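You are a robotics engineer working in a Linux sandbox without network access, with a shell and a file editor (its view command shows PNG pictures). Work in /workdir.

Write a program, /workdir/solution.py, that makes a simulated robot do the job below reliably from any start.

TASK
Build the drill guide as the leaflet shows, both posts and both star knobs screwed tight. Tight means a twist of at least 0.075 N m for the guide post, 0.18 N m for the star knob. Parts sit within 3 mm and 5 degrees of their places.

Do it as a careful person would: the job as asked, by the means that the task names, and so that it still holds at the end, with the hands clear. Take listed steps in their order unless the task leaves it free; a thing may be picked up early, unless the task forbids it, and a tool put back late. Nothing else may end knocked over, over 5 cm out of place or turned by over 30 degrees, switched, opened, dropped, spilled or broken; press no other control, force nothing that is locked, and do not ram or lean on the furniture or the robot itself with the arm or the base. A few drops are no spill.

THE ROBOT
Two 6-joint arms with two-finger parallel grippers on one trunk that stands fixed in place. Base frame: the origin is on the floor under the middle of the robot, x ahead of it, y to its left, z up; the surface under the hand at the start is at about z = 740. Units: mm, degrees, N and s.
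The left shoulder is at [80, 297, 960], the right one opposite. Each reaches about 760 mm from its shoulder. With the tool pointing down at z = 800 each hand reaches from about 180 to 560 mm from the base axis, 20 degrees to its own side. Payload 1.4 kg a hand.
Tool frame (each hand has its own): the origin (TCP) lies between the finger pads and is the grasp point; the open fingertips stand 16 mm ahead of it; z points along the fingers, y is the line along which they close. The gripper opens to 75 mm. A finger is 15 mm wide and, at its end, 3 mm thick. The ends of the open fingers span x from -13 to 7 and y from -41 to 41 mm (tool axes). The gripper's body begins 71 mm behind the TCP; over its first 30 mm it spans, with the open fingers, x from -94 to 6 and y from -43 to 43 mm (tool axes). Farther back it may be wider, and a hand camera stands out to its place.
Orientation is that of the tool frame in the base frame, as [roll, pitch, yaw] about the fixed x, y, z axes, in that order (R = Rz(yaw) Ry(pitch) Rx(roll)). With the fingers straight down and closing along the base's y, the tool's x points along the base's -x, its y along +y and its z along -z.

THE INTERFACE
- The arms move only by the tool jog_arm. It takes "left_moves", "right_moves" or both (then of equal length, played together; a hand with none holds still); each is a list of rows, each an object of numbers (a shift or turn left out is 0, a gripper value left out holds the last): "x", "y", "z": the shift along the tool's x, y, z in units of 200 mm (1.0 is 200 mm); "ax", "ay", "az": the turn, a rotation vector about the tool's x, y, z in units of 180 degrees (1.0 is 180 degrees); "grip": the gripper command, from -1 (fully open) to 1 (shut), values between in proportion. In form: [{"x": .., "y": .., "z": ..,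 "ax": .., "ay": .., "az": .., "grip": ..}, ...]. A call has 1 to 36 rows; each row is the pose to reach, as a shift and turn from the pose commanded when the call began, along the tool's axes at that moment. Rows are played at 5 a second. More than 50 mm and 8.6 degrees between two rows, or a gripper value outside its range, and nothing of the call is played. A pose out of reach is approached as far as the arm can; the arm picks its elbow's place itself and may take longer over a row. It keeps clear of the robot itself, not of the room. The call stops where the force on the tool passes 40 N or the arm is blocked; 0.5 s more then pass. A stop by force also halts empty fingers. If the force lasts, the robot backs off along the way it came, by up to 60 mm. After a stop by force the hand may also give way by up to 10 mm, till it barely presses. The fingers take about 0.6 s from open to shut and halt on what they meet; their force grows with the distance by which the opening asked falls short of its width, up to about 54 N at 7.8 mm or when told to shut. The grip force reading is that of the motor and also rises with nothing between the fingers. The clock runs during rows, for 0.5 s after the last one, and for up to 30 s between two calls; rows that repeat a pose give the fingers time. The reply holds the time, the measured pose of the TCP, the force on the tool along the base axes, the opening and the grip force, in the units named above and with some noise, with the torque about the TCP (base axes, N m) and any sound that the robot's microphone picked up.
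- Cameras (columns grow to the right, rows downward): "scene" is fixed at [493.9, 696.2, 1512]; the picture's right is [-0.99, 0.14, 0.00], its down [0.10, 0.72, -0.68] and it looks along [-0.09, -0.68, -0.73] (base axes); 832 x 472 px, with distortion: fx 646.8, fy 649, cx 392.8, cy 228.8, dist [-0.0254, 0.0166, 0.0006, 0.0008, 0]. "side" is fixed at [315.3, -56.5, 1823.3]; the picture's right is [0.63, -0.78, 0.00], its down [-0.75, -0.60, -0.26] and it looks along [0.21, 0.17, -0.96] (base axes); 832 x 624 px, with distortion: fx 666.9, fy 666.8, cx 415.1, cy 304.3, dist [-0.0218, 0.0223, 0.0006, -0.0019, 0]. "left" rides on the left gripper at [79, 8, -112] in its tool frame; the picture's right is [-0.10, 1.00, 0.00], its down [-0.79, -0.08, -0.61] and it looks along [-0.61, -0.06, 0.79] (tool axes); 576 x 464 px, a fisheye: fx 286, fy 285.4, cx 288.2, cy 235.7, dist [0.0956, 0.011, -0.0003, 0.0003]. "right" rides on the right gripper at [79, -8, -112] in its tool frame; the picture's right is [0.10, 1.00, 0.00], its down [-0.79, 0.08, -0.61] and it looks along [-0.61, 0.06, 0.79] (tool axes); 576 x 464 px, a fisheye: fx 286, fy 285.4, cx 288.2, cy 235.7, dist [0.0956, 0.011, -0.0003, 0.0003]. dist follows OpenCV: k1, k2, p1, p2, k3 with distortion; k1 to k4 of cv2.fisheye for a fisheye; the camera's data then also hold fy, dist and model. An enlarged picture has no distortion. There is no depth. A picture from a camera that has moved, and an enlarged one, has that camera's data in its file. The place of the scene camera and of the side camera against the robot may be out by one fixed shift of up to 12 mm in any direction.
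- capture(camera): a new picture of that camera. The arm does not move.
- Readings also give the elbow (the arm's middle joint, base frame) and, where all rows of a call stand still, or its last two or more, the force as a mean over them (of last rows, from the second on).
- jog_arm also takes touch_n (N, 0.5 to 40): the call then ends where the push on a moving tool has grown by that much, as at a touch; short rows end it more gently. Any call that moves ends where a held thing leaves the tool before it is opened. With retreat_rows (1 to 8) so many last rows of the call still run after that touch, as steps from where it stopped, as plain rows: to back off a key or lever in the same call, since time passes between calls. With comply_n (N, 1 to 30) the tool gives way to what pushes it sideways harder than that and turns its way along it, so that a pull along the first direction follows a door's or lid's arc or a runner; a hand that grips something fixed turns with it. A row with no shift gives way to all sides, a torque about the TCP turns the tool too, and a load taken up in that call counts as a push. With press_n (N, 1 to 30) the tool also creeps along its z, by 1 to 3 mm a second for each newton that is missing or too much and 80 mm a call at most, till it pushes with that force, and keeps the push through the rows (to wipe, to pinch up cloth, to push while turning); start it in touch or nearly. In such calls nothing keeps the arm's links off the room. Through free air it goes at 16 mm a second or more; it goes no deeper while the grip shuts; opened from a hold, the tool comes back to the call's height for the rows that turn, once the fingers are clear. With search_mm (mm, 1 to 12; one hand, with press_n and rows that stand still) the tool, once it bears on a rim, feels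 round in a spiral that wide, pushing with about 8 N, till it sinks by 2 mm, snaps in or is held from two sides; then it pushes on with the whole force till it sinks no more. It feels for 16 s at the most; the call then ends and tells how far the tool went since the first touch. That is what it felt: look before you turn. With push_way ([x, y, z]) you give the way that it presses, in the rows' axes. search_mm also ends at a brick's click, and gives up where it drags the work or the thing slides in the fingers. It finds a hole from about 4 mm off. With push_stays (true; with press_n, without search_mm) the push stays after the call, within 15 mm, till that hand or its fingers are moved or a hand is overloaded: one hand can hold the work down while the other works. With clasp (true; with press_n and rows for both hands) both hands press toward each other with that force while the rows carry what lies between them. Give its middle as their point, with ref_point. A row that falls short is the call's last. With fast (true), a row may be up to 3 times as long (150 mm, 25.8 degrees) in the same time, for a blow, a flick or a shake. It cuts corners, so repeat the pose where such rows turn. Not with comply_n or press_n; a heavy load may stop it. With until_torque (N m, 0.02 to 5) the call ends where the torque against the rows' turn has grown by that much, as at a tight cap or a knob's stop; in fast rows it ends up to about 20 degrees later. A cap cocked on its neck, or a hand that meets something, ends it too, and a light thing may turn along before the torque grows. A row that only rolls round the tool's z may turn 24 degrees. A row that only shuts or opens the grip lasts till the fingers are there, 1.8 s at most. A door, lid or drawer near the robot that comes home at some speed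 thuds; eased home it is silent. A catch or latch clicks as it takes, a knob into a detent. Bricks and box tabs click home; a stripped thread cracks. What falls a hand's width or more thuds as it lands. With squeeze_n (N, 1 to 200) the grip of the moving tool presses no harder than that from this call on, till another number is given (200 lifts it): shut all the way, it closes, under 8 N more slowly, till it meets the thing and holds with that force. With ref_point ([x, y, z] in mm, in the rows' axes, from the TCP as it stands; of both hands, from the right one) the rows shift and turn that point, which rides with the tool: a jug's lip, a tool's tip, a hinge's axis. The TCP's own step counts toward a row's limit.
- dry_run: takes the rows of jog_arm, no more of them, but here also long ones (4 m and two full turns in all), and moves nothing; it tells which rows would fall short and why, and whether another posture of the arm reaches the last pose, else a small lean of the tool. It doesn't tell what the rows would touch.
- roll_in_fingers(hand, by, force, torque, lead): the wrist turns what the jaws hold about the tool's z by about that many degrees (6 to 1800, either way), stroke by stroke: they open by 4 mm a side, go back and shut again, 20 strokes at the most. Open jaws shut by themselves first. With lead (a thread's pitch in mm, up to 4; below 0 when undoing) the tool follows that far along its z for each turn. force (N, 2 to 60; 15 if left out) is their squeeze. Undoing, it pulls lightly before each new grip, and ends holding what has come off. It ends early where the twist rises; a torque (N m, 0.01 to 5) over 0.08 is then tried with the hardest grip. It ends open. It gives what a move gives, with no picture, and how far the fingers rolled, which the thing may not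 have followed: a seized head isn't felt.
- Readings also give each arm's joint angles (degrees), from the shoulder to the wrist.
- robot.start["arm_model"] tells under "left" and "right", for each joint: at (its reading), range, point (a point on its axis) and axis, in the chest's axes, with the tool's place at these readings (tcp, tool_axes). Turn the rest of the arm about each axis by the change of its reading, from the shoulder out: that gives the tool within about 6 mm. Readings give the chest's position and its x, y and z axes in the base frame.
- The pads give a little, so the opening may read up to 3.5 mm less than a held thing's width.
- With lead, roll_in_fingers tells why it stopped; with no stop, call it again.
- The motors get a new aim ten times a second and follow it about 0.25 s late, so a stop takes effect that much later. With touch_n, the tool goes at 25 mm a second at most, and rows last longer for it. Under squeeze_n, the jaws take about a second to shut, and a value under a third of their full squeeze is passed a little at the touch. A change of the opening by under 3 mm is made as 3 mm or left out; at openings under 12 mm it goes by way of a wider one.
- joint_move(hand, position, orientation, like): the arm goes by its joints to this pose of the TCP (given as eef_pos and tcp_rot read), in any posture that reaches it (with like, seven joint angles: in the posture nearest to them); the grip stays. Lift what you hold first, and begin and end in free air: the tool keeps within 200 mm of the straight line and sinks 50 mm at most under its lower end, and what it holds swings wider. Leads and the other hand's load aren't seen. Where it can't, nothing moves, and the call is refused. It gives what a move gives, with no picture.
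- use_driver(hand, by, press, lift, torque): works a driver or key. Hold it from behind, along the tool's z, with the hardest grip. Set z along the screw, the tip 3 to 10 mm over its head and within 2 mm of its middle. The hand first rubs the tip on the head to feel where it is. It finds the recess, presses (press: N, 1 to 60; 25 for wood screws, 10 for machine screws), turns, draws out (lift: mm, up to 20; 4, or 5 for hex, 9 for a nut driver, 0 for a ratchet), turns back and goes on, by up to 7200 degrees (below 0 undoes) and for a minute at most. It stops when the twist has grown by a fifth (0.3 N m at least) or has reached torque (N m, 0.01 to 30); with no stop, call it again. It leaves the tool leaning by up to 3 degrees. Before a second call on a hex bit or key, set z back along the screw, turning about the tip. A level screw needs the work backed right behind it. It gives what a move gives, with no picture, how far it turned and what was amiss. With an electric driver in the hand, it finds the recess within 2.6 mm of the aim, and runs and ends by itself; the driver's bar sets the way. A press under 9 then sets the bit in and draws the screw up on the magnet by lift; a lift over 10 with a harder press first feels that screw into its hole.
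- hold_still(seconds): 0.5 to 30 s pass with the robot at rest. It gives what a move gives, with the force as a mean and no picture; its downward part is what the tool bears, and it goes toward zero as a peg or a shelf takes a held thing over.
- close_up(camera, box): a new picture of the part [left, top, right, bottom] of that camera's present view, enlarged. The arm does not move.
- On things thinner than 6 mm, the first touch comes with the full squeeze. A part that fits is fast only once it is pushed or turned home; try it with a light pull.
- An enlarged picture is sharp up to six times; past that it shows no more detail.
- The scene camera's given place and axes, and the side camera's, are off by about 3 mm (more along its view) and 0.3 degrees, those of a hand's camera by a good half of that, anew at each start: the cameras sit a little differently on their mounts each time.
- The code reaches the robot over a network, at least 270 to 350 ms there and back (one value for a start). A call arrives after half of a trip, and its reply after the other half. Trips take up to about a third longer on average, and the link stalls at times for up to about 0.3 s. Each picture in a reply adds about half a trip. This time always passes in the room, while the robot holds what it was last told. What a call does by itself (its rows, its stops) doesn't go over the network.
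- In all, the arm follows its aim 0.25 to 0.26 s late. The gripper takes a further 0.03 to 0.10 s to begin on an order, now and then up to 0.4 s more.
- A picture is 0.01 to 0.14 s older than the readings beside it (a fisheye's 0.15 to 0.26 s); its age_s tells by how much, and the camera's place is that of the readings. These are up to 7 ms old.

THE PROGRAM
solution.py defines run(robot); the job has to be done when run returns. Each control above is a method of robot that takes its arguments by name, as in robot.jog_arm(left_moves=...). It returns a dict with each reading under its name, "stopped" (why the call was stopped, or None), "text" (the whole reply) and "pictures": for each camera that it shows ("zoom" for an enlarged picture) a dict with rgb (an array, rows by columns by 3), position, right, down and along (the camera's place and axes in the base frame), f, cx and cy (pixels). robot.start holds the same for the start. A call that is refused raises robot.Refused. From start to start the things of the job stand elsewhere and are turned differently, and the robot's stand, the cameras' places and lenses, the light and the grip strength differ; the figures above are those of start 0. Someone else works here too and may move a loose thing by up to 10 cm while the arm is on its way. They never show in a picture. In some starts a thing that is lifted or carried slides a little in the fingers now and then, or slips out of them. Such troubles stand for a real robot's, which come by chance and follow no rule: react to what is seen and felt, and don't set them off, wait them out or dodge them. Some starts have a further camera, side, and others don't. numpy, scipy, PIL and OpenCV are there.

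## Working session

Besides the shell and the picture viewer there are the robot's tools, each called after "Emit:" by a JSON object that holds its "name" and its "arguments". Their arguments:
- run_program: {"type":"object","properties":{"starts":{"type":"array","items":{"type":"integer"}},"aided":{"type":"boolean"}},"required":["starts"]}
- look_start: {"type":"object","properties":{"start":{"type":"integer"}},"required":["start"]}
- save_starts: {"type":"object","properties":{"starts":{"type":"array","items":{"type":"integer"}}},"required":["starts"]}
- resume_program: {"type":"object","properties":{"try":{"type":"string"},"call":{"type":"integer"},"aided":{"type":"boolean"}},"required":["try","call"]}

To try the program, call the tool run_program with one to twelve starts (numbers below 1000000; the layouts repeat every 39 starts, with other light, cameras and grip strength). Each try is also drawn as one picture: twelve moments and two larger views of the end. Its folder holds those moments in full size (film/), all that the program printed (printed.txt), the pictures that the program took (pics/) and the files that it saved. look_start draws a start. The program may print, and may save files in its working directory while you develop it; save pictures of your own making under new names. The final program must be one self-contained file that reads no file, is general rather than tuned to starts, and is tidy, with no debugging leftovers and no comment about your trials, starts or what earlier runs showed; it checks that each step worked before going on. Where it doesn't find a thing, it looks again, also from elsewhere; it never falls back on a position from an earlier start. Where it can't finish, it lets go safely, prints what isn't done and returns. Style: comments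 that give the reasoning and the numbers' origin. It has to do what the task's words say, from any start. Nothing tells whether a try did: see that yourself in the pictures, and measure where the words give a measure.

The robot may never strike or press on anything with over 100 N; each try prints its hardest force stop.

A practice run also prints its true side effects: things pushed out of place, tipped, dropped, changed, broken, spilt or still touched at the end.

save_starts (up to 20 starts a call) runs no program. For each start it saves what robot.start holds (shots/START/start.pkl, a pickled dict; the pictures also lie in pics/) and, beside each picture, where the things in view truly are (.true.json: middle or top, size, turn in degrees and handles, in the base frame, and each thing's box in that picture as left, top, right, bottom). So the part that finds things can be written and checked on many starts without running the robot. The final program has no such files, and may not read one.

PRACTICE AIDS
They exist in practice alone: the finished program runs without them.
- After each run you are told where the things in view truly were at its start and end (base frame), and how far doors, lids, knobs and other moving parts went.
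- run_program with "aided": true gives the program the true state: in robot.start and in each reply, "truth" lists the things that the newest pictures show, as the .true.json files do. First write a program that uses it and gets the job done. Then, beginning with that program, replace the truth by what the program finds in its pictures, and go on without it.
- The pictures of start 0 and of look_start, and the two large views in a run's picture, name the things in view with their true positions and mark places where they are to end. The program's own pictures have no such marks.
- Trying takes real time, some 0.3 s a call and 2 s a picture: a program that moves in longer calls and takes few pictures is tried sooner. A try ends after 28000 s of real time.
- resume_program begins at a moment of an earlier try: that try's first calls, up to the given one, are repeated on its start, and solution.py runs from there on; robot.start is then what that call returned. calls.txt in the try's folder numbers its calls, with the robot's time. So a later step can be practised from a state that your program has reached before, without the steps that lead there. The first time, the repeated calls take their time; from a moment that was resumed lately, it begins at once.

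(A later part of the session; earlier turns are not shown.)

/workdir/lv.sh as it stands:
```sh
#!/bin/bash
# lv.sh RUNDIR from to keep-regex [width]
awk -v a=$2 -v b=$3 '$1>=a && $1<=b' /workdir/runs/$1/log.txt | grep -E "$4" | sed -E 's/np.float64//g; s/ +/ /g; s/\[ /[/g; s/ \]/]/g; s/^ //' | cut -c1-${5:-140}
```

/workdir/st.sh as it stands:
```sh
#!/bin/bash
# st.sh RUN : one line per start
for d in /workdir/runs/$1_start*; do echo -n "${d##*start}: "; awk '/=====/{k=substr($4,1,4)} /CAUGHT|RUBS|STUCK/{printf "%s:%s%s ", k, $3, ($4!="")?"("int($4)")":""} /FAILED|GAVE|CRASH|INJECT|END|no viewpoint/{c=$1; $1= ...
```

Emit:
{"name": "run_program", "arguments": {"starts": [32,33,35,36,37,38,40,41,42,43], "aided": true}}

```text
start 32: the program ran to its end; ended at 606 s after 335 calls; force stops 0; side effects: none; picture: runs/032_start32/film.png
truly, at the start (base frame, mm): drill guide base middle [430.0, 14.0, 753.0], turned -79.0 degrees; centre insert middle [440.0, 163.0, 752.0], turned -73.0 degrees; drill bush middle [570.0, 142.0, 770.0], turned -107.0 degrees; spring seat middle [356.0, 282.0, 747.0], turned -86.0 degrees; return spring middle [337.0, 205.0, 767.0], turned -77.0 degrees; spring seat middle [413.0, 265.0, 747.0], turned -90.0 degrees; return spring middle [309.0, 270.0, 767.0], turned -104.0 degrees; chuck carriage middle [672.0, -161.0, 806.0], turned -88.0 degrees; top yoke middle [383.0, -191.0, 748.0], turned -97.0 degrees; guide post middle [607.0, 261.0, 836.0], turned -17.0 degrees; star knob middle [465.0, -202.0, 750.0], turned -6.0 degrees; guide post middle [588.0, 199.0, 836.0], turned -17.0 degrees; star knob middle [481.0, -256.0, 750.0], turned 5.0 degrees; post rack middle [588.0, 199.0, 757.0], turned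 -107.0 degrees
truly, at the end (base frame, mm): drill guide base middle [360.0, -2.0, 753.0], turned -90.0 degrees; centre insert middle [360.0, -2.0, 757.0], turned -80.0 degrees; drill bush middle [360.0, -1.0, 765.0], turned -141.0 degrees; spring seat middle [356.0, 282.0, 747.0], turned -86.0 degrees; return spring middle [337.0, 205.0, 767.0], turned -77.0 degrees; spring seat middle [413.0, 265.0, 747.0], turned -90.0 degrees; return spring middle [309.0, 270.0, 767.0], turned -104.0 degrees; chuck carriage middle [672.0, -161.0, 806.0], turned -88.0 degrees; top yoke middle [383.0, -191.0, 748.0], turned -97.0 degrees; guide post middle [360.0, -62.0, 843.0], turned -60.0 degrees; star knob middle [465.0, -202.0, 750.0], turned -6.0 degrees; guide post middle [517.0, 57.0, 765.0], turned -14.0 degrees; star knob middle [481.0, -256.0, 750.0], turned 5.0 degrees; post rack middle [588.0, 199.0, 757.0], turned -107.0 degrees
Trying again: the post was dropped
Trying again: the post is no longer where it was
Trying again: the post is no longer where it was
Trying again: the post is no longer where it was
Trying again: the post is no longer where it was
Trying again: the post is no longer where it was
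Trying again: the post is no longer where it was
Trying again: the post is no longer where it was

start 33: the program ran to its end; ended at 1656 s after 801 calls; force stops 0; side effects: none; picture: runs/032_start33/film.png
truly, at the start (base frame, mm): drill guide base middle [415.0, -54.0, 753.0], turned -91.0 degrees; centre insert middle [444.0, 120.0, 752.0], turned -106.0 degrees; drill bush middle [641.0, 43.0, 770.0], turned -62.0 degrees; spring seat middle [366.0, 165.0, 747.0], turned -84.0 degrees; return spring middle [412.0, 218.0, 767.0], turned -86.0 degrees; spring seat middle [472.0, 218.0, 747.0], turned -74.0 degrees; return spring middle [368.0, 214.0, 767.0], turned -59.0 degrees; chuck carriage middle [616.0, -136.0, 806.0], turned -95.0 degrees; top yoke middle [358.0, -247.0, 748.0], turned -97.0 degrees; guide post middle [582.0, 153.0, 836.0], turned 28.0 degrees; star knob middle [359.0, -372.0, 750.0], turned 2.0 degrees; guide post middle [613.0, 96.0, 836.0], turned 28.0 degrees; star knob middle [542.0, -262.0, 750.0], turned -40.0 degrees; carriage rest middle [616.0, -136.0, 776.0], turned -95.0 degrees; post rack middle [613.0, 96.0, 757.0], turned -62.0 degrees
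truly, at the end (base frame, mm): drill guide base middle [364.0, -5.0, 753.0], turned -90.0 degrees; centre insert middle [365.0, -5.0, 757.0], turned -107.0 degrees; drill bush middle [365.0, -5.0, 765.0], turned -73.0 degrees; spring seat middle [364.0, 56.0, 773.0], turned -42.0 degrees; return spring middle [365.0, 56.0, 807.0], turned -131.0 degrees; spring seat middle [364.0, -65.0, 773.0], turned -105.0 degrees; return spring middle [364.0, -64.0, 807.0], turned -107.0 degrees; chuck carriage middle [364.0, -5.0, 839.0], turned -90.0 degrees; top yoke middle [364.0, -4.0, 914.0], turned -90.0 degrees; guide post middle [364.0, -65.0, 843.0], turned -20.0 degrees; star knob middle [364.0, -65.0, 932.0], turned 18.0 degrees; guide post middle [364.0, 55.0, 843.0], turned 0.0 degrees; star knob middle [364.0, 55.0, 932.0], turned -31.0 degrees
Trying again: the bush was dropped

start 35: the program ran to its end; ended at 1881 s after 917 calls; force stops 0; side effects: none; picture: runs/032_start35/film.png
truly, at the start (base frame, mm): drill guide base middle [439.0, 22.0, 753.0], turned -111.0 degrees; centre insert middle [506.0, 179.0, 752.0], turned -85.0 degrees; drill bush middle [599.0, 125.0, 770.0], turned -100.0 degrees; spring seat middle [407.0, 245.0, 747.0], turned -70.0 degrees; return spring middle [413.0, 194.0, 767.0], turned -89.0 degrees; spring seat middle [474.0, 332.0, 747.0], turned -76.0 degrees; return spring middle [404.0, 348.0, 767.0], turned -121.0 degrees; chuck carriage middle [608.0, -225.0, 806.0], turned -86.0 degrees; top yoke middle [413.0, -168.0, 748.0], turned -83.0 degrees; guide post middle [620.0, 248.0, 836.0], turned -10.0 degrees; star knob middle [420.0, -334.0, 750.0], turned 26.0 degrees; guide post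 middle [609.0, 184.0, 836.0], turned -10.0 degrees; star knob middle [489.0, -253.0, 750.0], turned 12.0 degrees; post rack middle [609.0, 184.0, 757.0], turned -100.0 degrees; carriage rest middle [608.0, -225.0, 776.0], turned -86.0 degrees
truly, at the end (base frame, mm): drill guide base middle [359.0, 17.0, 753.0], turned -90.0 degrees; centre insert middle [359.0, 17.0, 757.0], turned -138.0 degrees; drill bush middle [360.0, 17.0, 765.0], turned -139.0 degrees; spring seat middle [358.0, 77.0, 773.0], turned -72.0 degrees; return spring middle [360.0, -42.0, 807.0], turned -101.0 degrees; spring seat middle [359.0, -43.0, 773.0], turned -144.0 degrees; return spring middle [359.0, 76.0, 807.0], turned -147.0 degrees; chuck carriage middle [595.0, -167.0, 758.0], turned -52.0 degrees; top yoke middle [359.0, 17.0, 914.0], turned -90.0 degrees; guide post middle [358.0, 77.0, 843.0], turned -59.0 degrees; star knob middle [359.0, -43.0, 932.0], turned 31.0 degrees; guide post middle [359.0, -43.0, 843.0], turned -60.0 degrees; star knob middle [358.0, 77.0, 932.0], turned 43.0 degrees; post rack middle [609.0, 184.0, 757.0], turned -100.0 degrees
Trying again: the base slipped out of the fingers
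Trying again: the insert slipped out of the fingers
Trying again: the carriage was dropped
Trying again: the carriage is no longer where it was
Trying again: the carriage did not come between the fingers
Trying again: the carriage did not come between the fingers
Trying again: the carriage did not come between the fingers
Trying again: the carriage did not come between the fingers
Trying again: the carriage did not come between the fingers

start 36: the program ran to its end; ended at 1610 s after 809 calls; force stops 0; side effects: none; picture: runs/032_start36/film.png
truly, at the start (base frame, mm): drill guide base middle [455.0, 0.0, 753.0], turned -91.0 degrees; centre insert middle [347.0, 48.0, 752.0], turned -56.0 degrees; drill bush middle [644.0, 145.0, 770.0], turned -73.0 degrees; spring seat middle [465.0, 149.0, 747.0], turned -96.0 degrees; return spring middle [363.0, 185.0, 767.0], turned -103.0 degrees; spring seat middle [524.0, 175.0, 747.0], turned -114.0 degrees; return spring middle [430.0, 270.0, 767.0], turned -71.0 degrees; chuck carriage middle [652.0, -243.0, 806.0], turned -113.0 degrees; top yoke middle [357.0, -255.0, 748.0], turned -48.0 degrees; guide post middle [608.0, 265.0, 836.0], turned 17.0 degrees; star knob middle [470.0, -247.0, 750.0], turned -33.0 degrees; guide post middle [626.0, 203.0, 836.0], turned 17.0 degrees; star knob middle [544.0, -352.0, 750.0], turned -28.0 degrees; post rack middle [626.0, 203.0, 757.0], turned -73.0 degrees; carriage rest middle [652.0, -243.0, 776.0], turned -113.0 degrees
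truly, at the end (base frame, mm): drill guide base middle [456.0, 0.0, 753.0], turned -92.0 degrees; centre insert middle [456.0, -1.0, 757.0], turned -20.0 degrees; drill bush middle [456.0, -1.0, 765.0], turned -122.0 degrees; spring seat middle [458.0, 59.0, 773.0], turned -93.0 degrees; return spring middle [455.0, -61.0, 807.0], turned -111.0 degrees; spring seat middle [454.0, -61.0, 773.0], turned -143.0 degrees; return spring middle [457.0, 59.0, 807.0], turned -105.0 degrees; chuck carriage middle [456.0, -1.0, 839.0], turned -91.0 degrees; top yoke middle [456.0, -1.0, 914.0], turned -92.0 degrees; guide post middle [454.0, -60.0, 843.0], turned -42.0 degrees; star knob middle [454.0, -60.0, 932.0], turned -23.0 degrees; guide post middle [457.0, 59.0, 843.0], turned -14.0 degrees; star knob middle [457.0, 59.0, 932.0], turned 93.0 degrees; carriage rest middle [645.0, -244.0, 776.0], turned -112.0 degrees; post rack middle [626.0, 203.0, 757.0], turned -73.0 degrees
Trying again: the knob was dropped

start 37: the program ran to its end; ended at 1630 s after 789 calls; force stops 0; side effects: none; picture: runs/032_start37/film.png
truly, at the start (base frame, mm): drill guide base middle [467.0, 44.0, 753.0], turned -83.0 degrees; centre insert middle [533.0, 196.0, 752.0], turned -80.0 degrees; drill bush middle [659.0, 198.0, 770.0], turned -76.0 degrees; spring seat middle [523.0, 265.0, 747.0], turned -57.0 degrees; return spring middle [382.0, 247.0, 767.0], turned -108.0 degrees; spring seat middle [449.0, 254.0, 747.0], turned -117.0 degrees; return spring middle [460.0, 195.0, 767.0], turned -63.0 degrees; chuck carriage middle [640.0, -82.0, 806.0], turned -58.0 degrees; top yoke middle [483.0, -202.0, 748.0], turned -79.0 degrees; guide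 post middle [628.0, 319.0, 836.0], turned 14.0 degrees; star knob middle [381.0, -331.0, 750.0], turned 18.0 degrees; guide post middle [644.0, 256.0, 836.0], turned 14.0 degrees; star knob middle [627.0, -327.0, 750.0], turned -23.0 degrees; post rack middle [644.0, 256.0, 757.0], turned -76.0 degrees; carriage rest middle [640.0, -82.0, 776.0], turned -58.0 degrees
truly, at the end (base frame, mm): drill guide base middle [367.0, 3.0, 753.0], turned -91.0 degrees; centre insert middle [367.0, 2.0, 757.0], turned -141.0 degrees; drill bush middle [367.0, 2.0, 765.0], turned -130.0 degrees; spring seat middle [368.0, 63.0, 773.0], turned -104.0 degrees; return spring middle [368.0, 62.0, 807.0], turned -153.0 degrees; spring seat middle [366.0, -58.0, 773.0], turned -137.0 degrees; return spring middle [366.0, -58.0, 807.0], turned -96.0 degrees; chuck carriage middle [367.0, 3.0, 839.0], turned -91.0 degrees; top yoke middle [367.0, 2.0, 914.0], turned -91.0 degrees; guide post middle [366.0, -57.0, 843.0], turned -41.0 degrees; star knob middle [366.0, -57.0, 932.0], turned 26.0 degrees; guide post middle [368.0, 63.0, 843.0], turned 95.0 degrees; star knob middle [368.0, 63.0, 932.0], turned -19.0 degrees; post rack middle [643.0, 256.0, 757.0], turned -76.0 degrees
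Trying again: the post was dropped

start 38: the program ran to its end; ended at 1650 s after 832 calls; force stops 0; side effects: none; picture: runs/032_start38/film.png
truly, at the start (base frame, mm): drill guide base middle [408.0, -22.0, 753.0], turned -106.0 degrees; centre insert middle [387.0, 140.0, 752.0], turned -89.0 degrees; drill bush middle [570.0, 18.0, 770.0], turned -108.0 degrees; spring seat middle [384.0, 199.0, 747.0], turned -110.0 degrees; return spring middle [312.0, 196.0, 767.0], turned -109.0 degrees; spring seat middle [462.0, 237.0, 747.0], turned -125.0 degrees; return spring middle [490.0, 141.0, 767.0], turned -82.0 degrees; chuck carriage middle [630.0, -207.0, 806.0], turned -65.0 degrees; top yoke middle [476.0, -250.0, 748.0], turned -105.0 degrees; guide post middle [610.0, 137.0, 836.0], turned -18.0 degrees; star knob middle [370.0, -236.0, 750.0], turned 18.0 degrees; guide post middle [589.0, 75.0, 836.0], turned -18.0 degrees; star knob middle [382.0, -287.0, 750.0], turned 13.0 degrees; post rack middle [589.0, 75.0, 757.0], turned -108.0 degrees; carriage rest middle [630.0, -207.0, 776.0], turned -65.0 degrees
truly, at the end (base frame, mm): drill guide base middle [364.0, -3.0, 753.0], turned -90.0 degrees; centre insert middle [365.0, -3.0, 757.0], turned -82.0 degrees; drill bush middle [365.0, -3.0, 765.0], turned -85.0 degrees; spring seat middle [365.0, 57.0, 773.0], turned -144.0 degrees; return spring middle [365.0, 57.0, 807.0], turned -107.0 degrees; spring seat middle [365.0, -63.0, 773.0], turned -170.0 degrees; return spring middle [364.0, -63.0, 807.0], turned -116.0 degrees; chuck carriage middle [365.0, -2.0, 839.0], turned -90.0 degrees; top yoke middle [365.0, -3.0, 914.0], turned -90.0 degrees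; guide post middle [365.0, 57.0, 843.0], turned -50.0 degrees; star knob middle [364.0, -63.0, 932.0], turned -33.0 degrees; guide post middle [364.0, -63.0, 843.0], turned -50.0 degrees; star knob middle [365.0, 57.0, 932.0], turned 53.0 degrees; carriage rest middle [623.0, -209.0, 776.0], turned -65.0 degrees
Trying again: the bush was dropped
Trying again: the knob was dropped

start 40: the program ran to its end; ended at 1753 s after 866 calls; force stops 0; side effects: none; picture: runs/032_start40/film.png
truly, at the start (base frame, mm): drill guide base middle [433.0, -26.0, 753.0], turned -88.0 degrees; centre insert middle [448.0, 119.0, 752.0], turned -96.0 degrees; drill bush middle [596.0, 76.0, 770.0], turned -110.0 degrees; spring seat middle [432.0, 243.0, 747.0], turned -111.0 degrees; return spring middle [417.0, 198.0, 767.0], turned -107.0 degrees; spring seat middle [510.0, 306.0, 747.0], turned -108.0 degrees; return spring middle [513.0, 130.0, 767.0], turned -127.0 degrees; chuck carriage middle [613.0, -257.0, 806.0], turned -127.0 degrees; top yoke middle [469.0, -255.0, 748.0], turned -100.0 degrees; guide post middle [638.0, 194.0, 836.0], turned -20.0 degrees; star knob middle [347.0, -278.0, 750.0], turned 20.0 degrees; guide post middle [616.0, 133.0, 836.0], turned -20.0 degrees; star knob middle [553.0, -380.0, 750.0], turned 32.0 degrees; carriage rest middle [613.0, -257.0, 776.0], turned -127.0 degrees
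truly, at the end (base frame, mm): drill guide base middle [360.0, 2.0, 753.0], turned -89.0 degrees; centre insert middle [360.0, 2.0, 757.0], turned -140.0 degrees; drill bush middle [360.0, 1.0, 765.0], turned -158.0 degrees; spring seat middle [359.0, 62.0, 773.0], turned -71.0 degrees; return spring middle [359.0, 62.0, 807.0], turned -125.0 degrees; spring seat middle [360.0, -57.0, 773.0], turned -178.0 degrees; return spring middle [359.0, -58.0, 807.0], turned -157.0 degrees; chuck carriage middle [359.0, 3.0, 839.0], turned 91.0 degrees; top yoke middle [360.0, 2.0, 914.0], turned -90.0 degrees; guide post middle [360.0, -57.0, 843.0], turned -69.0 degrees; star knob middle [360.0, -57.0, 932.0], turned 14.0 degrees; guide post middle [359.0, 62.0, 843.0], turned -60.0 degrees; star knob middle [359.0, 62.0, 932.0], turned 42.0 degrees; carriage rest middle [607.0, -257.0, 776.0], turned -126.0 degrees
Trying again: the carriage was dropped
Trying again: the carriage is no longer where it was
Trying again: things have moved round the knob

start 41: the program ran to its end; ended at 869 s after 550 calls; force stops 0; side effects: guide post0 on the floor; picture: runs/032_start41/film.png
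truly, at the start (base frame, mm): drill guide base middle [451.0, -37.0, 753.0], turned -98.0 degrees; centre insert middle [361.0, 126.0, 752.0], turned -101.0 degrees; drill bush middle [610.0, 114.0, 770.0], turned -91.0 degrees; spring seat middle [504.0, 124.0, 747.0], turned -103.0 degrees; return spring middle [443.0, 228.0, 767.0], turned -96.0 degrees; spring seat middle [521.0, 180.0, 747.0], turned -60.0 degrees; return spring middle [422.0, 296.0, 767.0], turned -106.0 degrees; chuck carriage middle [639.0, -162.0, 806.0], turned -113.0 degrees; top yoke middle [404.0, -260.0, 748.0], turned -85.0 degrees; guide post middle [612.0, 239.0, 836.0], turned -1.0 degrees; star knob middle [541.0, -369.0, 750.0], turned -21.0 degrees; guide post middle [611.0, 174.0, 836.0], turned -1.0 degrees; star knob middle [519.0, -262.0, 750.0], turned -19.0 degrees; post rack middle [611.0, 174.0, 757.0], turned -91.0 degrees
truly, at the end (base frame, mm): drill guide base middle [373.0, -107.0, 753.0], turned -69.0 degrees; centre insert middle [373.0, -107.0, 757.0], turned -78.0 degrees; drill bush middle [374.0, -107.0, 765.0], turned -120.0 degrees; spring seat middle [504.0, 124.0, 747.0], turned -103.0 degrees; return spring middle [443.0, 228.0, 767.0], turned -96.0 degrees; spring seat middle [521.0, 180.0, 747.0], turned -60.0 degrees; return spring middle [422.0, 296.0, 767.0], turned -106.0 degrees; chuck carriage middle [639.0, -162.0, 806.0], turned -113.0 degrees; top yoke middle [407.0, -270.0, 748.0], turned -88.0 degrees; guide post middle [-91.0, -512.0, 6.0], turned -113.0 degrees; star knob middle [541.0, -369.0, 750.0], turned -21.0 degrees; guide post middle [395.0, -163.0, 843.0], turned -40.0 degrees; star knob middle [519.0, -262.0, 750.0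], turned -19.0 degrees; post rack middle [611.0, 174.0, 757.0], turned -91.0 degrees
Trying again: the post was dropped
Trying again: the post would not go in
Trying again: the post would not go in
Trying again: the post would not go in
Trying again: the post is nowhere to be seen
Trying again: the post is nowhere to be seen
Trying again: the post is nowhere to be seen
Trying again: the post is nowhere to be seen
Trying again: the post is nowhere to be seen
Trying again: the post is nowhere to be seen
Trying again: the post did not come between the fingers

start 42: the program ran to its end; ended at 1683 s after 840 calls; force stops 0; side effects: none; picture: runs/032_start42/film.png
truly, at the start (base frame, mm): drill guide base middle [407.0, 15.0, 753.0], turned -94.0 degrees; centre insert middle [412.0, 142.0, 752.0], turned -91.0 degrees; drill bush middle [569.0, 140.0, 770.0], turned -104.0 degrees; spring seat middle [356.0, 151.0, 747.0], turned -74.0 degrees; return spring middle [307.0, 223.0, 767.0], turned -107.0 degrees; spring seat middle [393.0, 231.0, 747.0], turned -125.0 degrees; return spring middle [341.0, 305.0, 767.0], turned -84.0 degrees; chuck carriage middle [610.0, -140.0, 806.0], turned -105.0 degrees; top yoke middle [423.0, -191.0, 748.0], turned -53.0 degrees; guide post middle [599.0, 261.0, 836.0], turned -14.0 degrees; star knob middle [556.0, -301.0, 750.0], turned -27.0 degrees; guide post middle [583.0, 198.0, 836.0], turned -14.0 degrees; star knob middle [408.0, -324.0, 750.0], turned 21.0 degrees; post rack middle [583.0, 198.0, 757.0], turned -104.0 degrees; carriage rest middle [610.0, -140.0, 776.0], turned -105.0 degrees
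truly, at the end (base frame, mm): drill guide base middle [361.0, -2.0, 753.0], turned -89.0 degrees; centre insert middle [361.0, -2.0, 757.0], turned 108.0 degrees; drill bush middle [361.0, -2.0, 765.0], turned -140.0 degrees; spring seat middle [361.0, -62.0, 773.0], turned -87.0 degrees; return spring middle [360.0, 58.0, 807.0], turned -95.0 degrees; spring seat middle [360.0, 57.0, 773.0], turned -138.0 degrees; return spring middle [362.0, -61.0, 807.0], turned -127.0 degrees; chuck carriage middle [361.0, -2.0, 839.0], turned -90.0 degrees; top yoke middle [361.0, -3.0, 914.0], turned -90.0 degrees; guide post middle [361.0, -62.0, 843.0], turned -69.0 degrees; star knob middle [360.0, 58.0, 932.0], turned -14.0 degrees; guide post middle [360.0, 58.0, 843.0], turned -30.0 degrees; star knob middle [361.0, -62.0, 932.0], turned 34.0 degrees; post rack middle [584.0, 198.0, 757.0], turned -104.0 degrees
Trying again: the insert was dropped
Trying again: the spring was dropped

start 43: the program ran to its end; ended at 576 s after 306 calls; force stops 0; side effects: none; picture: runs/032_start43/film.png
truly, at the start (base frame, mm): drill guide base middle [502.0, 37.0, 753.0], turned -110.0 degrees; centre insert middle [556.0, 183.0, 752.0], turned -76.0 degrees; drill bush middle [680.0, 116.0, 770.0], turned -106.0 degrees; spring seat middle [472.0, 260.0, 747.0], turned -76.0 degrees; return spring middle [397.0, 219.0, 767.0], turned -61.0 degrees; spring seat middle [505.0, 337.0, 747.0], turned -55.0 degrees; return spring middle [588.0, 292.0, 767.0], turned -63.0 degrees; chuck carriage middle [677.0, -186.0, 806.0], turned -88.0 degrees; top yoke middle [402.0, -175.0, 748.0], turned -71.0 degrees; guide post middle [714.0, 237.0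, 836.0], turned -16.0 degrees; star knob middle [556.0, -267.0, 750.0], turned 10.0 degrees; guide post middle [696.0, 174.0, 836.0], turned -16.0 degrees; star knob middle [509.0, -367.0, 750.0], turned 20.0 degrees; post rack middle [696.0, 174.0, 757.0], turned -106.0 degrees
truly, at the end (base frame, mm): drill guide base middle [350.0, 14.0, 753.0], turned -87.0 degrees; centre insert middle [350.0, 14.0, 757.0], turned -119.0 degrees; drill bush middle [350.0, 13.0, 765.0], turned -139.0 degrees; spring seat middle [472.0, 260.0, 747.0], turned -76.0 degrees; return spring middle [397.0, 219.0, 767.0], turned -61.0 degrees; spring seat middle [505.0, 337.0, 747.0], turned -55.0 degrees; return spring middle [588.0, 292.0, 767.0], turned -63.0 degrees; chuck carriage middle [677.0, -186.0, 806.0], turned -88.0 degrees; top yoke middle [402.0, -175.0, 748.0], turned -71.0 degrees; guide post middle [428.0, 58.0, 760.0], turned -28.0 degrees; star knob middle [556.0, -267.0, 750.0], turned 10.0 degrees; guide post middle [353.0, -46.0, 843.0], turned -42.0 degrees; star knob middle [509.0, -367.0, 750.0], turned 20.0 degrees
Trying again: the base is no longer where it was
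Trying again: the post was dropped
Trying again: the post is no longer where it was
Trying again: the post is no longer where it was
Trying again: the post is no longer where it was
Trying again: the post is no longer where it was
Trying again: the post is no longer where it was
Trying again: the post is no longer where it was
```

```bash
cd /workdir; ./st.sh 032 520
```

```text
32: bush:RUBS(6) [125 INJECT drop post [508.37 57.79 886.1 ]] [125 post was dropped] [221 post is no longer where it was] [244 post is no longer where it was] [287 post is no longer where it was] [296 post is no longer where it was] [304 post is no longer where it was] [312 post is no longer where it was] [324 post is no longer where it was] [334 post is no longer where it was] [334 GAVE UP post is no longer where it was] [335 END 3 real 961 cpu 74 rss 252] post
33: [103 INJECT drop bush [467.43 46.52 817.34]] [103 bush was dropped] [801 END 12 real 2784 cpu 138 rss 254] knob
35: [45 base slipped out of fingers] [79 insert slipped out of fingers] [491 INJECT drop carriage [ 488.86 -116.3 951.62]] [491 carriage was dropped] [502 carriage is no longer where it was] [552 carriage did not come between fingers] [567 carriage did not come between fingers] [579 carriage did not come between fingers] [595 carriage did not come between fingers] [608 carriage did not come between fingers] [624 carriage did not come between fingers] [624 GAVE UP carriage did not come between fingers] [917 END 11 real 
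36: [485 INJECT drop knob [ 501.25 -202.68 887.82]] [485 knob was dropped] [809 END 12 real 2979 cpu 128 rss 236] knob
37: [207 INJECT drop post [399.13 68.44 886.63]] [207 post was dropped] seat:CAUGHT knob:STUCK(9) [789 END 12 real 2840 cpu 126 rss 238] knob
38: [102 INJECT drop bush [393.99 -7.54 808.78]] [102 bush was dropped] [686 INJECT drop knob [ 416.31 -192.36 919.11]] [686 knob was dropped] knob:STUCK(10) [832 END 12 real 2922 cpu 130 rss 234] knob
40: [443 INJECT drop carriage [403.88 -15.71 956.52]] [443 carriage was dropped] [468 carriage is no longer where it was] [745 things have moved round knob] [866 END 12 real 2842 cpu 164 rss 234] knob
41: [132 INJECT drop post [363.62 -79.75 881.3 ]] [132 post was dropped] post:STUCK(4) [210 post would not go in] post:STUCK(7) [229 post would not go in] post:STUCK(-2) [249 post would not go in] [375 post is nowhere to be seen] [409 post is nowhere to be seen] [438 post is nowhere to be seen] [466 post is nowhere to be seen] [496 post is nowhere to be seen] [529 post is nowhere to be seen] [547 post did not come between fingers] [549 post can't be brought to its place from where i] [549 GAVE UP post can't be brought 
42: [58 INJECT drop insert [363.1 -0.07 790.44]] [58 insert was dropped] [418 INJECT drop spring [421.5 120.99 938.26]] [418 spring was dropped] carr:RUBS(14) [840 END 12 real 2836 cpu 141 rss 237] knob
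43: [56 base is no longer where it was] [245 INJECT drop post [428.94 68.73 897.75]] [245 post was dropped] [259 post is no longer where it was] [266 post is no longer where it was] [273 post is no longer where it was] [280 post is no longer where it was] [287 post is no longer where it was] [299 post is no longer where it was] [305 things have moved round post] [305 GAVE UP things have moved round post] [306 END 3 real 935 cpu 117 rss 248] post
```

```bash
cd /workdir && ./lv.sh 032_start32 120 135 "INJECT|TRUTH|believed|FAILED|plan|relay|try|painted" 150 | head -30; echo ...; ./lv.sh 032_start32 195 260 "INJECT|TRUTH|believed|FAILED|plan|relay|fit . *(left|right) post|travel" 150 | head -70
```

```text
121 171 post believed [589.35 199.89 836.96] foot 746.5 lean 0.1 true [588. 199. 836.] [746. 927.] 0 -17.0
124 175 post believed [588.11 199.09 884.86] foot 794.4 lean 0.9 true [587. 198. 884.] [793. 974.] 0 -17.0
125 179 INJECT drop post [508.37 57.79 886.1]
125 179 FAILED the post was dropped
128 182 try post [494.21 21.48] 90 0.58
128 182 painted 0.87
128 182 try post [605.12 164.52] 90 0.65
128 182 painted 0.94
128 182 post believed [548.2 86.09 748.5] foot 748.3 lean 89.9 true [533. 88. 771.] [735. 808.] 109 3.0
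128 182 plan post left -3.0 (100, 28, None, 0)
...
216 385 plan post right -26.32 (80, -42, 90, 0)
216 385 travel left 1 14 [330. 400. 1030.] 18
217 393 travel right 4 21 [528.13 43.66 789.42] 18
221 399 FAILED the post is no longer where it was
221 399 travel left 1 9 [400. 60. 1030.] 18
226 404 travel left 1 9 [330. 400. 1030.] 18
227 411 travel right 2 13 [400. -60. 1030.] 18
231 416 travel right 1 4 [480. -60. 1030.] 18
236 420 travel left 1 5 [360. 215. 1030.] 18
239 426 plan post right -25.38 (90, -42, 90, 0)
239 426 travel left 1 6 [330. 400. 1030.] 18
240 430 travel right 1 11 [523.33 48.6 791.22] 18
244 434 FAILED the post is no longer where it was
244 434 travel right 1 18 [330. -400. 1030.] 18
245 440 travel left 1 9 [400. 60. 1030.] 18
249 443 travel left 1 9 [330. 400. 1030.] 18
250 449 travel right 1 9 [400. -60. 1030.] 18
254 452 travel left 1 5 [360. 215. 1030.] 18
257 457 travel right 1 4 [480. -60. 1030.] 18
```

View /workdir/runs/032_start32/film.png

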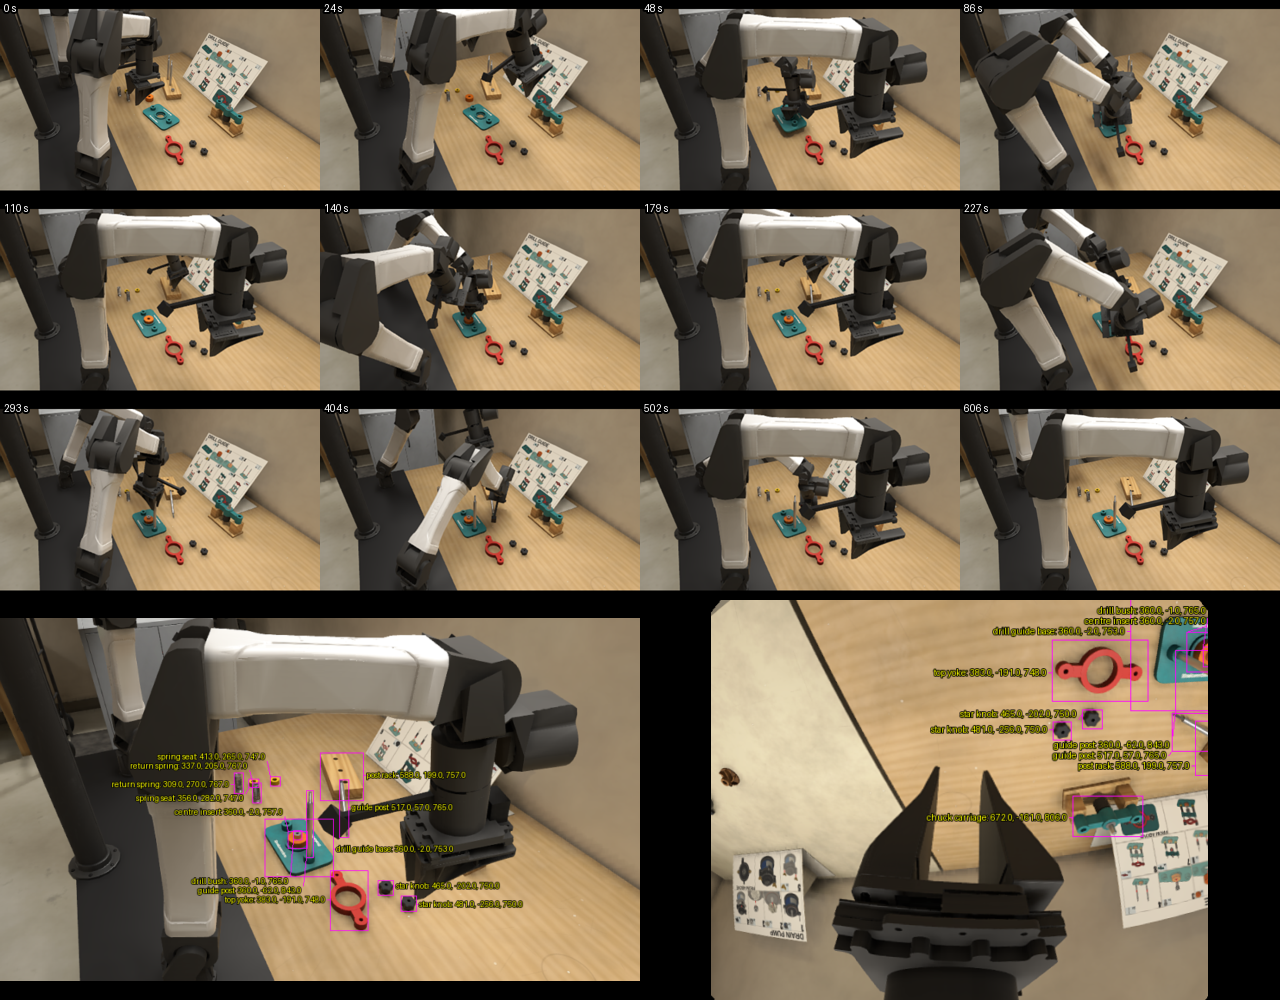

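```bash
cd /workdir && ./lv.sh 032_start43 244 275 "INJECT|TRUTH|believed|FAILED|plan|relay|try|painted|(left|right) post sup" 150 | head -50; echo; ./lv.sh 032_start41 128 260 "INJECT|TRUTH|believed|FAILED|plan|relay|STUCK|lifted|SLID|checked|seen|released|screwed" 170 | head -70
```

```text
244 418 fit left post sup 0.73 n 174 sur 1.1 col 1.00 True
244 418 fit left post sup 0.73 n 174 sur 1.1 col 1.00 True
244 418 post believed [715.1 236.84 878.03] foot 787.7 lean 3.8 true [708. 238. 876.] [786. 967.] 2 -16.0
245 423 INJECT drop post [428.94 68.73 897.75]
245 423 FAILED the post was dropped
248 430 fit right post sup 0.71 n 129 sur 3.1 col 1.00 True
250 430 fit right post sup 0.66 n 104 sur 1.4 col 1.00 True
250 430 try post [516.48 92.82] 90 0.66
250 430 painted 1.00
250 430 fit right post sup 0.47 n 73 sur 0.5 col 1.00 True
250 430 try post [347.03 29.19] 90 0.47
250 430 fit right post sup 0.66 n 104 sur 1.4 col 1.00 True
250 430 post believed [411.02 60.61 747.38] foot 747.1 lean 89.8 true [428. 58. 760.] [738. 782.] 80 -28.0
250 430 relay post left -8.76 (100, -96, 30, 2) to [272.04 283.26 746.] 90
253 445 fit left post sup 0.21 n 106 sur 2.0 col 1.00 False
256 445 fit left post sup 0.31 n 116 sur 3.3 col 1.00 False
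256 445 fit left post sup 0.33 n 112 sur 1.1 col 1.00 DOUBT4False
257 445 try yoke [405.91 -165.58] 0 0.48
257 445 painted 1.00
257 445 yoke believed [408.23 -171.83 747.96] foot 740.0 lean 0.0 true [402. -175. 748.] [740. 756.] 0 -71.0
258 445 try knob [560.63 -263.35] 0 0.60
258 445 painted 0.85
258 445 knob believed [560.8 -262.64 749.89] foot 740.0 lean 0.0 true [556. -267. 750.] [740. 760.] 0 10.0
259 445 fit left post sup 0.30 n 115 sur 3.3 col 1.00 False
259 445 fit left post sup 0.33 n 114 sur 1.1 col 1.00 DOUBT6False
259 445 FAILED the post is no longer where it was
261 454 fit right post sup 0.52 n 63 sur 0.5 col 1.00 True
261 454 fit right post sup 0.69 n 131 sur 2.3 col 1.00 True
261 454 relay post left -8.89 (100, -96, 30, 1) to [272.04 283.26 746.] 90
264 466 fit left post sup 0.21 n 106 sur 2.3 col 1.00 False
265 466 fit left post sup 0.30 n 112 sur 1.3 col 1.00 False
265 466 fit left post sup 0.30 n 112 sur 1.0 col 1.00 DOUBT4False
266 466 fit left post sup 0.30 n 112 sur 1.3 col 1.00 False
266 466 fit left post sup 0.30 n 110 sur 0.8 col 1.00 DOUBT6False
266 466 FAILED the post is no longer where it was
268 471 fit right post sup 0.51 n 62 sur 0.6 col 1.00 True
268 471 fit right post sup 0.70 n 129 sur 1.4 col 1.00 True
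268 471 relay post left -9.11 (100, -96, 30, 0) to [272.04 283.26 746.] 90
271 484 fit left post sup 0.23 n 105 sur 1.5 col 1.00 False
272 484 fit left post sup 0.31 n 112 sur 2.8 col 1.00 False
272 484 fit left post sup 0.32 n 102 sur 2.3 col 1.00 DOUBT4False
273 484 fit left post sup 0.34 n 114 sur 2.8 col 1.00 False
273 484 fit left post sup 0.36 n 94 sur 2.6 col 1.00 DOUBT6False
273 484 FAILED the post is no longer where it was
275 489 fit right post sup 0.51 n 69 sur 0.3 col 1.00 True
275 489 fit right post sup 0.72 n 129 sur 1.2 col 1.00 True
275 489 relay post left -9.07 (100, -96, 30, 0) to [272.04 283.26 746.] 90

128 178 post believed [612.95 174.86 837.02] foot 746.5 lean 0.1 true [611. 174. 836.] [746. 927.] 0 -1.0
131 183 lifted 11.0 [-0.43 -0.14 -2.66] [3.5 0.01 -1.67 -0.15 2.08 0.14]
131 183 post believed [609.36 175.27 880.78] foot 790.4 lean 2.6 true [607. 175. 880.] [789. 970.] 1 -1.0
132 188 INJECT drop post [363.62 -79.75 881.3]
132 188 FAILED the post was dropped
133 192 TRUTH moved post [379. -75. 847.] tilt 0 yaw -31.0
133 192 TRUTH moved insert [371. -16. 757.] tilt 0 yaw -90.0
133 192 TRUTH moved bush [371. -16. 765.] tilt 0 yaw -133.0
133 192 TRUTH moved base [371. -15. 753.] tilt 0 yaw -82.0
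137 194 base believed [371.88 -12.3 752.98] foot 740.0 lean 0.0 true [371. -15. 753.] [740. 766.] 0 -82.0
137 194 insert believed [371.75 -12.7 757.12] foot 745.1 lean 0.6 true [371. -16. 757.] [745. 769.] 0 -90.0
137 194 bush believed [372.03 -13.27 765.39] foot 749.4 lean 1.7 true [371. -16. 765.] [749. 781.] 0 -133.0
173 243 plan post left -5.4 (70, 36, None, 0)
182 255 post believed [613.37 242.39 836.99] foot 746.5 lean 0.1 true [612. 239. 836.] [746. 927.] 0 -1.0
185 260 lifted 11.0 [-0.87 0.34 -3.27] [0.41 0.26 -2.67 -0.23 1.7 0.22]
185 260 post believed [610.9 241.75 882.43] foot 792.0 lean 2.3 true [608. 239. 881.] [790. 971.] 1 -1.0
186 264 TRUTH moved insert [376. -20. 758.] tilt 1 yaw -94.0
186 264 TRUTH moved bush [376. -20. 766.] tilt 1 yaw -137.0
186 264 TRUTH moved base [376. -19. 754.] tilt 1 yaw -86.0
191 271 TRUTH moved insert [391. -36. 759.] tilt 2 yaw -110.0
191 271 TRUTH moved bush [392. -36. 767.] tilt 2 yaw -152.0
191 271 TRUTH moved base [392. -36. 755.] tilt 2 yaw -102.0
197 276 seen [-1.1 -1.82 22.66] [2.06 -0.93 0.53] F [-1.6 1.4 -1.4] gap 11.0
205 288 TRUTH moved insert [390. -40. 757.] tilt 0 yaw -109.0
205 288 TRUTH moved bush [390. -40. 765.] tilt 0 yaw -151.0
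205 288 TRUTH moved base [390. -39. 753.] tilt 0 yaw -101.0
209 291 checked [-8.55 -15.8 4.36] [0.2 -0.78 13.14] F [-1.82 2.37 4.37] gap 11.0
209 291 STUCK 4.36
210 295 FAILED the post would not go in
211 297 TRUTH moved insert [372. -53. 757.] tilt 0 yaw -94.0
211 297 TRUTH moved bush [372. -54. 765.] tilt 0 yaw -136.0
211 297 TRUTH moved base [371. -53. 753.] tilt 0 yaw -86.0
216 308 TRUTH moved insert [372. -77. 757.] tilt 0 yaw -91.0
216 308 TRUTH moved bush [373. -77. 765.] tilt 0 yaw -133.0
216 308 TRUTH moved base [372. -76. 753.] tilt 0 yaw -83.0
222 312 seen [-1.71 0.02 22.13] [-0.07 0.35 0.08] F [-2.8 3.5 -3.1] gap 11.0
228 320 checked [-20.27 -9.4 7.93] [0.9 -0.79 -0.53] F [-2.1 2.68 2.69] gap 11.0
228 320 STUCK 7.93
229 323 TRUTH moved bush [374. -81. 765.] tilt 0 yaw -134.0
229 323 TRUTH moved base [374. -80. 753.] tilt 0 yaw -83.0
229 323 FAILED the post would not go in
230 325 TRUTH moved insert [353. -96. 759.] tilt 1 yaw -74.0
230 325 TRUTH moved bush [354. -97. 767.] tilt 1 yaw -117.0
230 325 TRUTH moved base [353. -96. 755.] tilt 1 yaw -67.0
231 325 TRUTH moved insert [349. -104. 757.] tilt 0 yaw -69.0
231 325 TRUTH moved bush [349. -105. 765.] tilt 0 yaw -111.0
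231 325 TRUTH moved base [348. -104. 753.] tilt 0 yaw -61.0
235 331 TRUTH moved insert [368. -108. 757.] tilt 0 yaw -82.0
235 331 TRUTH moved bush [368. -109. 765.] tilt 0 yaw -124.0
235 331 TRUTH moved base [368. -108. 753.] tilt 0 yaw -74.0
241 336 seen [-0.69 1.22 22.97] [0.15 0.06 0.11] F [-1.6 1.4 -2.7] gap 11.0
248 345 checked [4.4 -26.56 -2.06] [-0.38 0.24 -7.1] F [-0.35 0.38 1.73] gap 11.0
248 345 STUCK -2.06
249 348 FAILED the post would not go in
```

```bash
cd /workdir && ls runs/032_start43/ov | awk -F_ '$1>=245 && $1<=267' | tr '\n' ' '; ls runs/032_start41/film
```

```text
0248_r2.jpg 0249_r3.jpg 0250_r4.jpg 0250_r5.jpg 0250_r6.jpg 0253_l7.jpg 0254_l8.jpg 0255_l9.jpg 0256_l0.jpg 0257_l1.jpg 0257_l2.jpg 0258_l3.jpg 0258_l4.jpg 0259_l5.jpg 0261_r6.jpg 0264_l7.jpg 0265_l8.jpg 0266_l9.jpg 00_0s.png
01_35s.png
02_60s.png
03_99s.png
04_150s.png
05_217s.png
06_272s.png
07_379s.png
08_536s.png
09_700s.png
10_778s.png
11_869s.png
```

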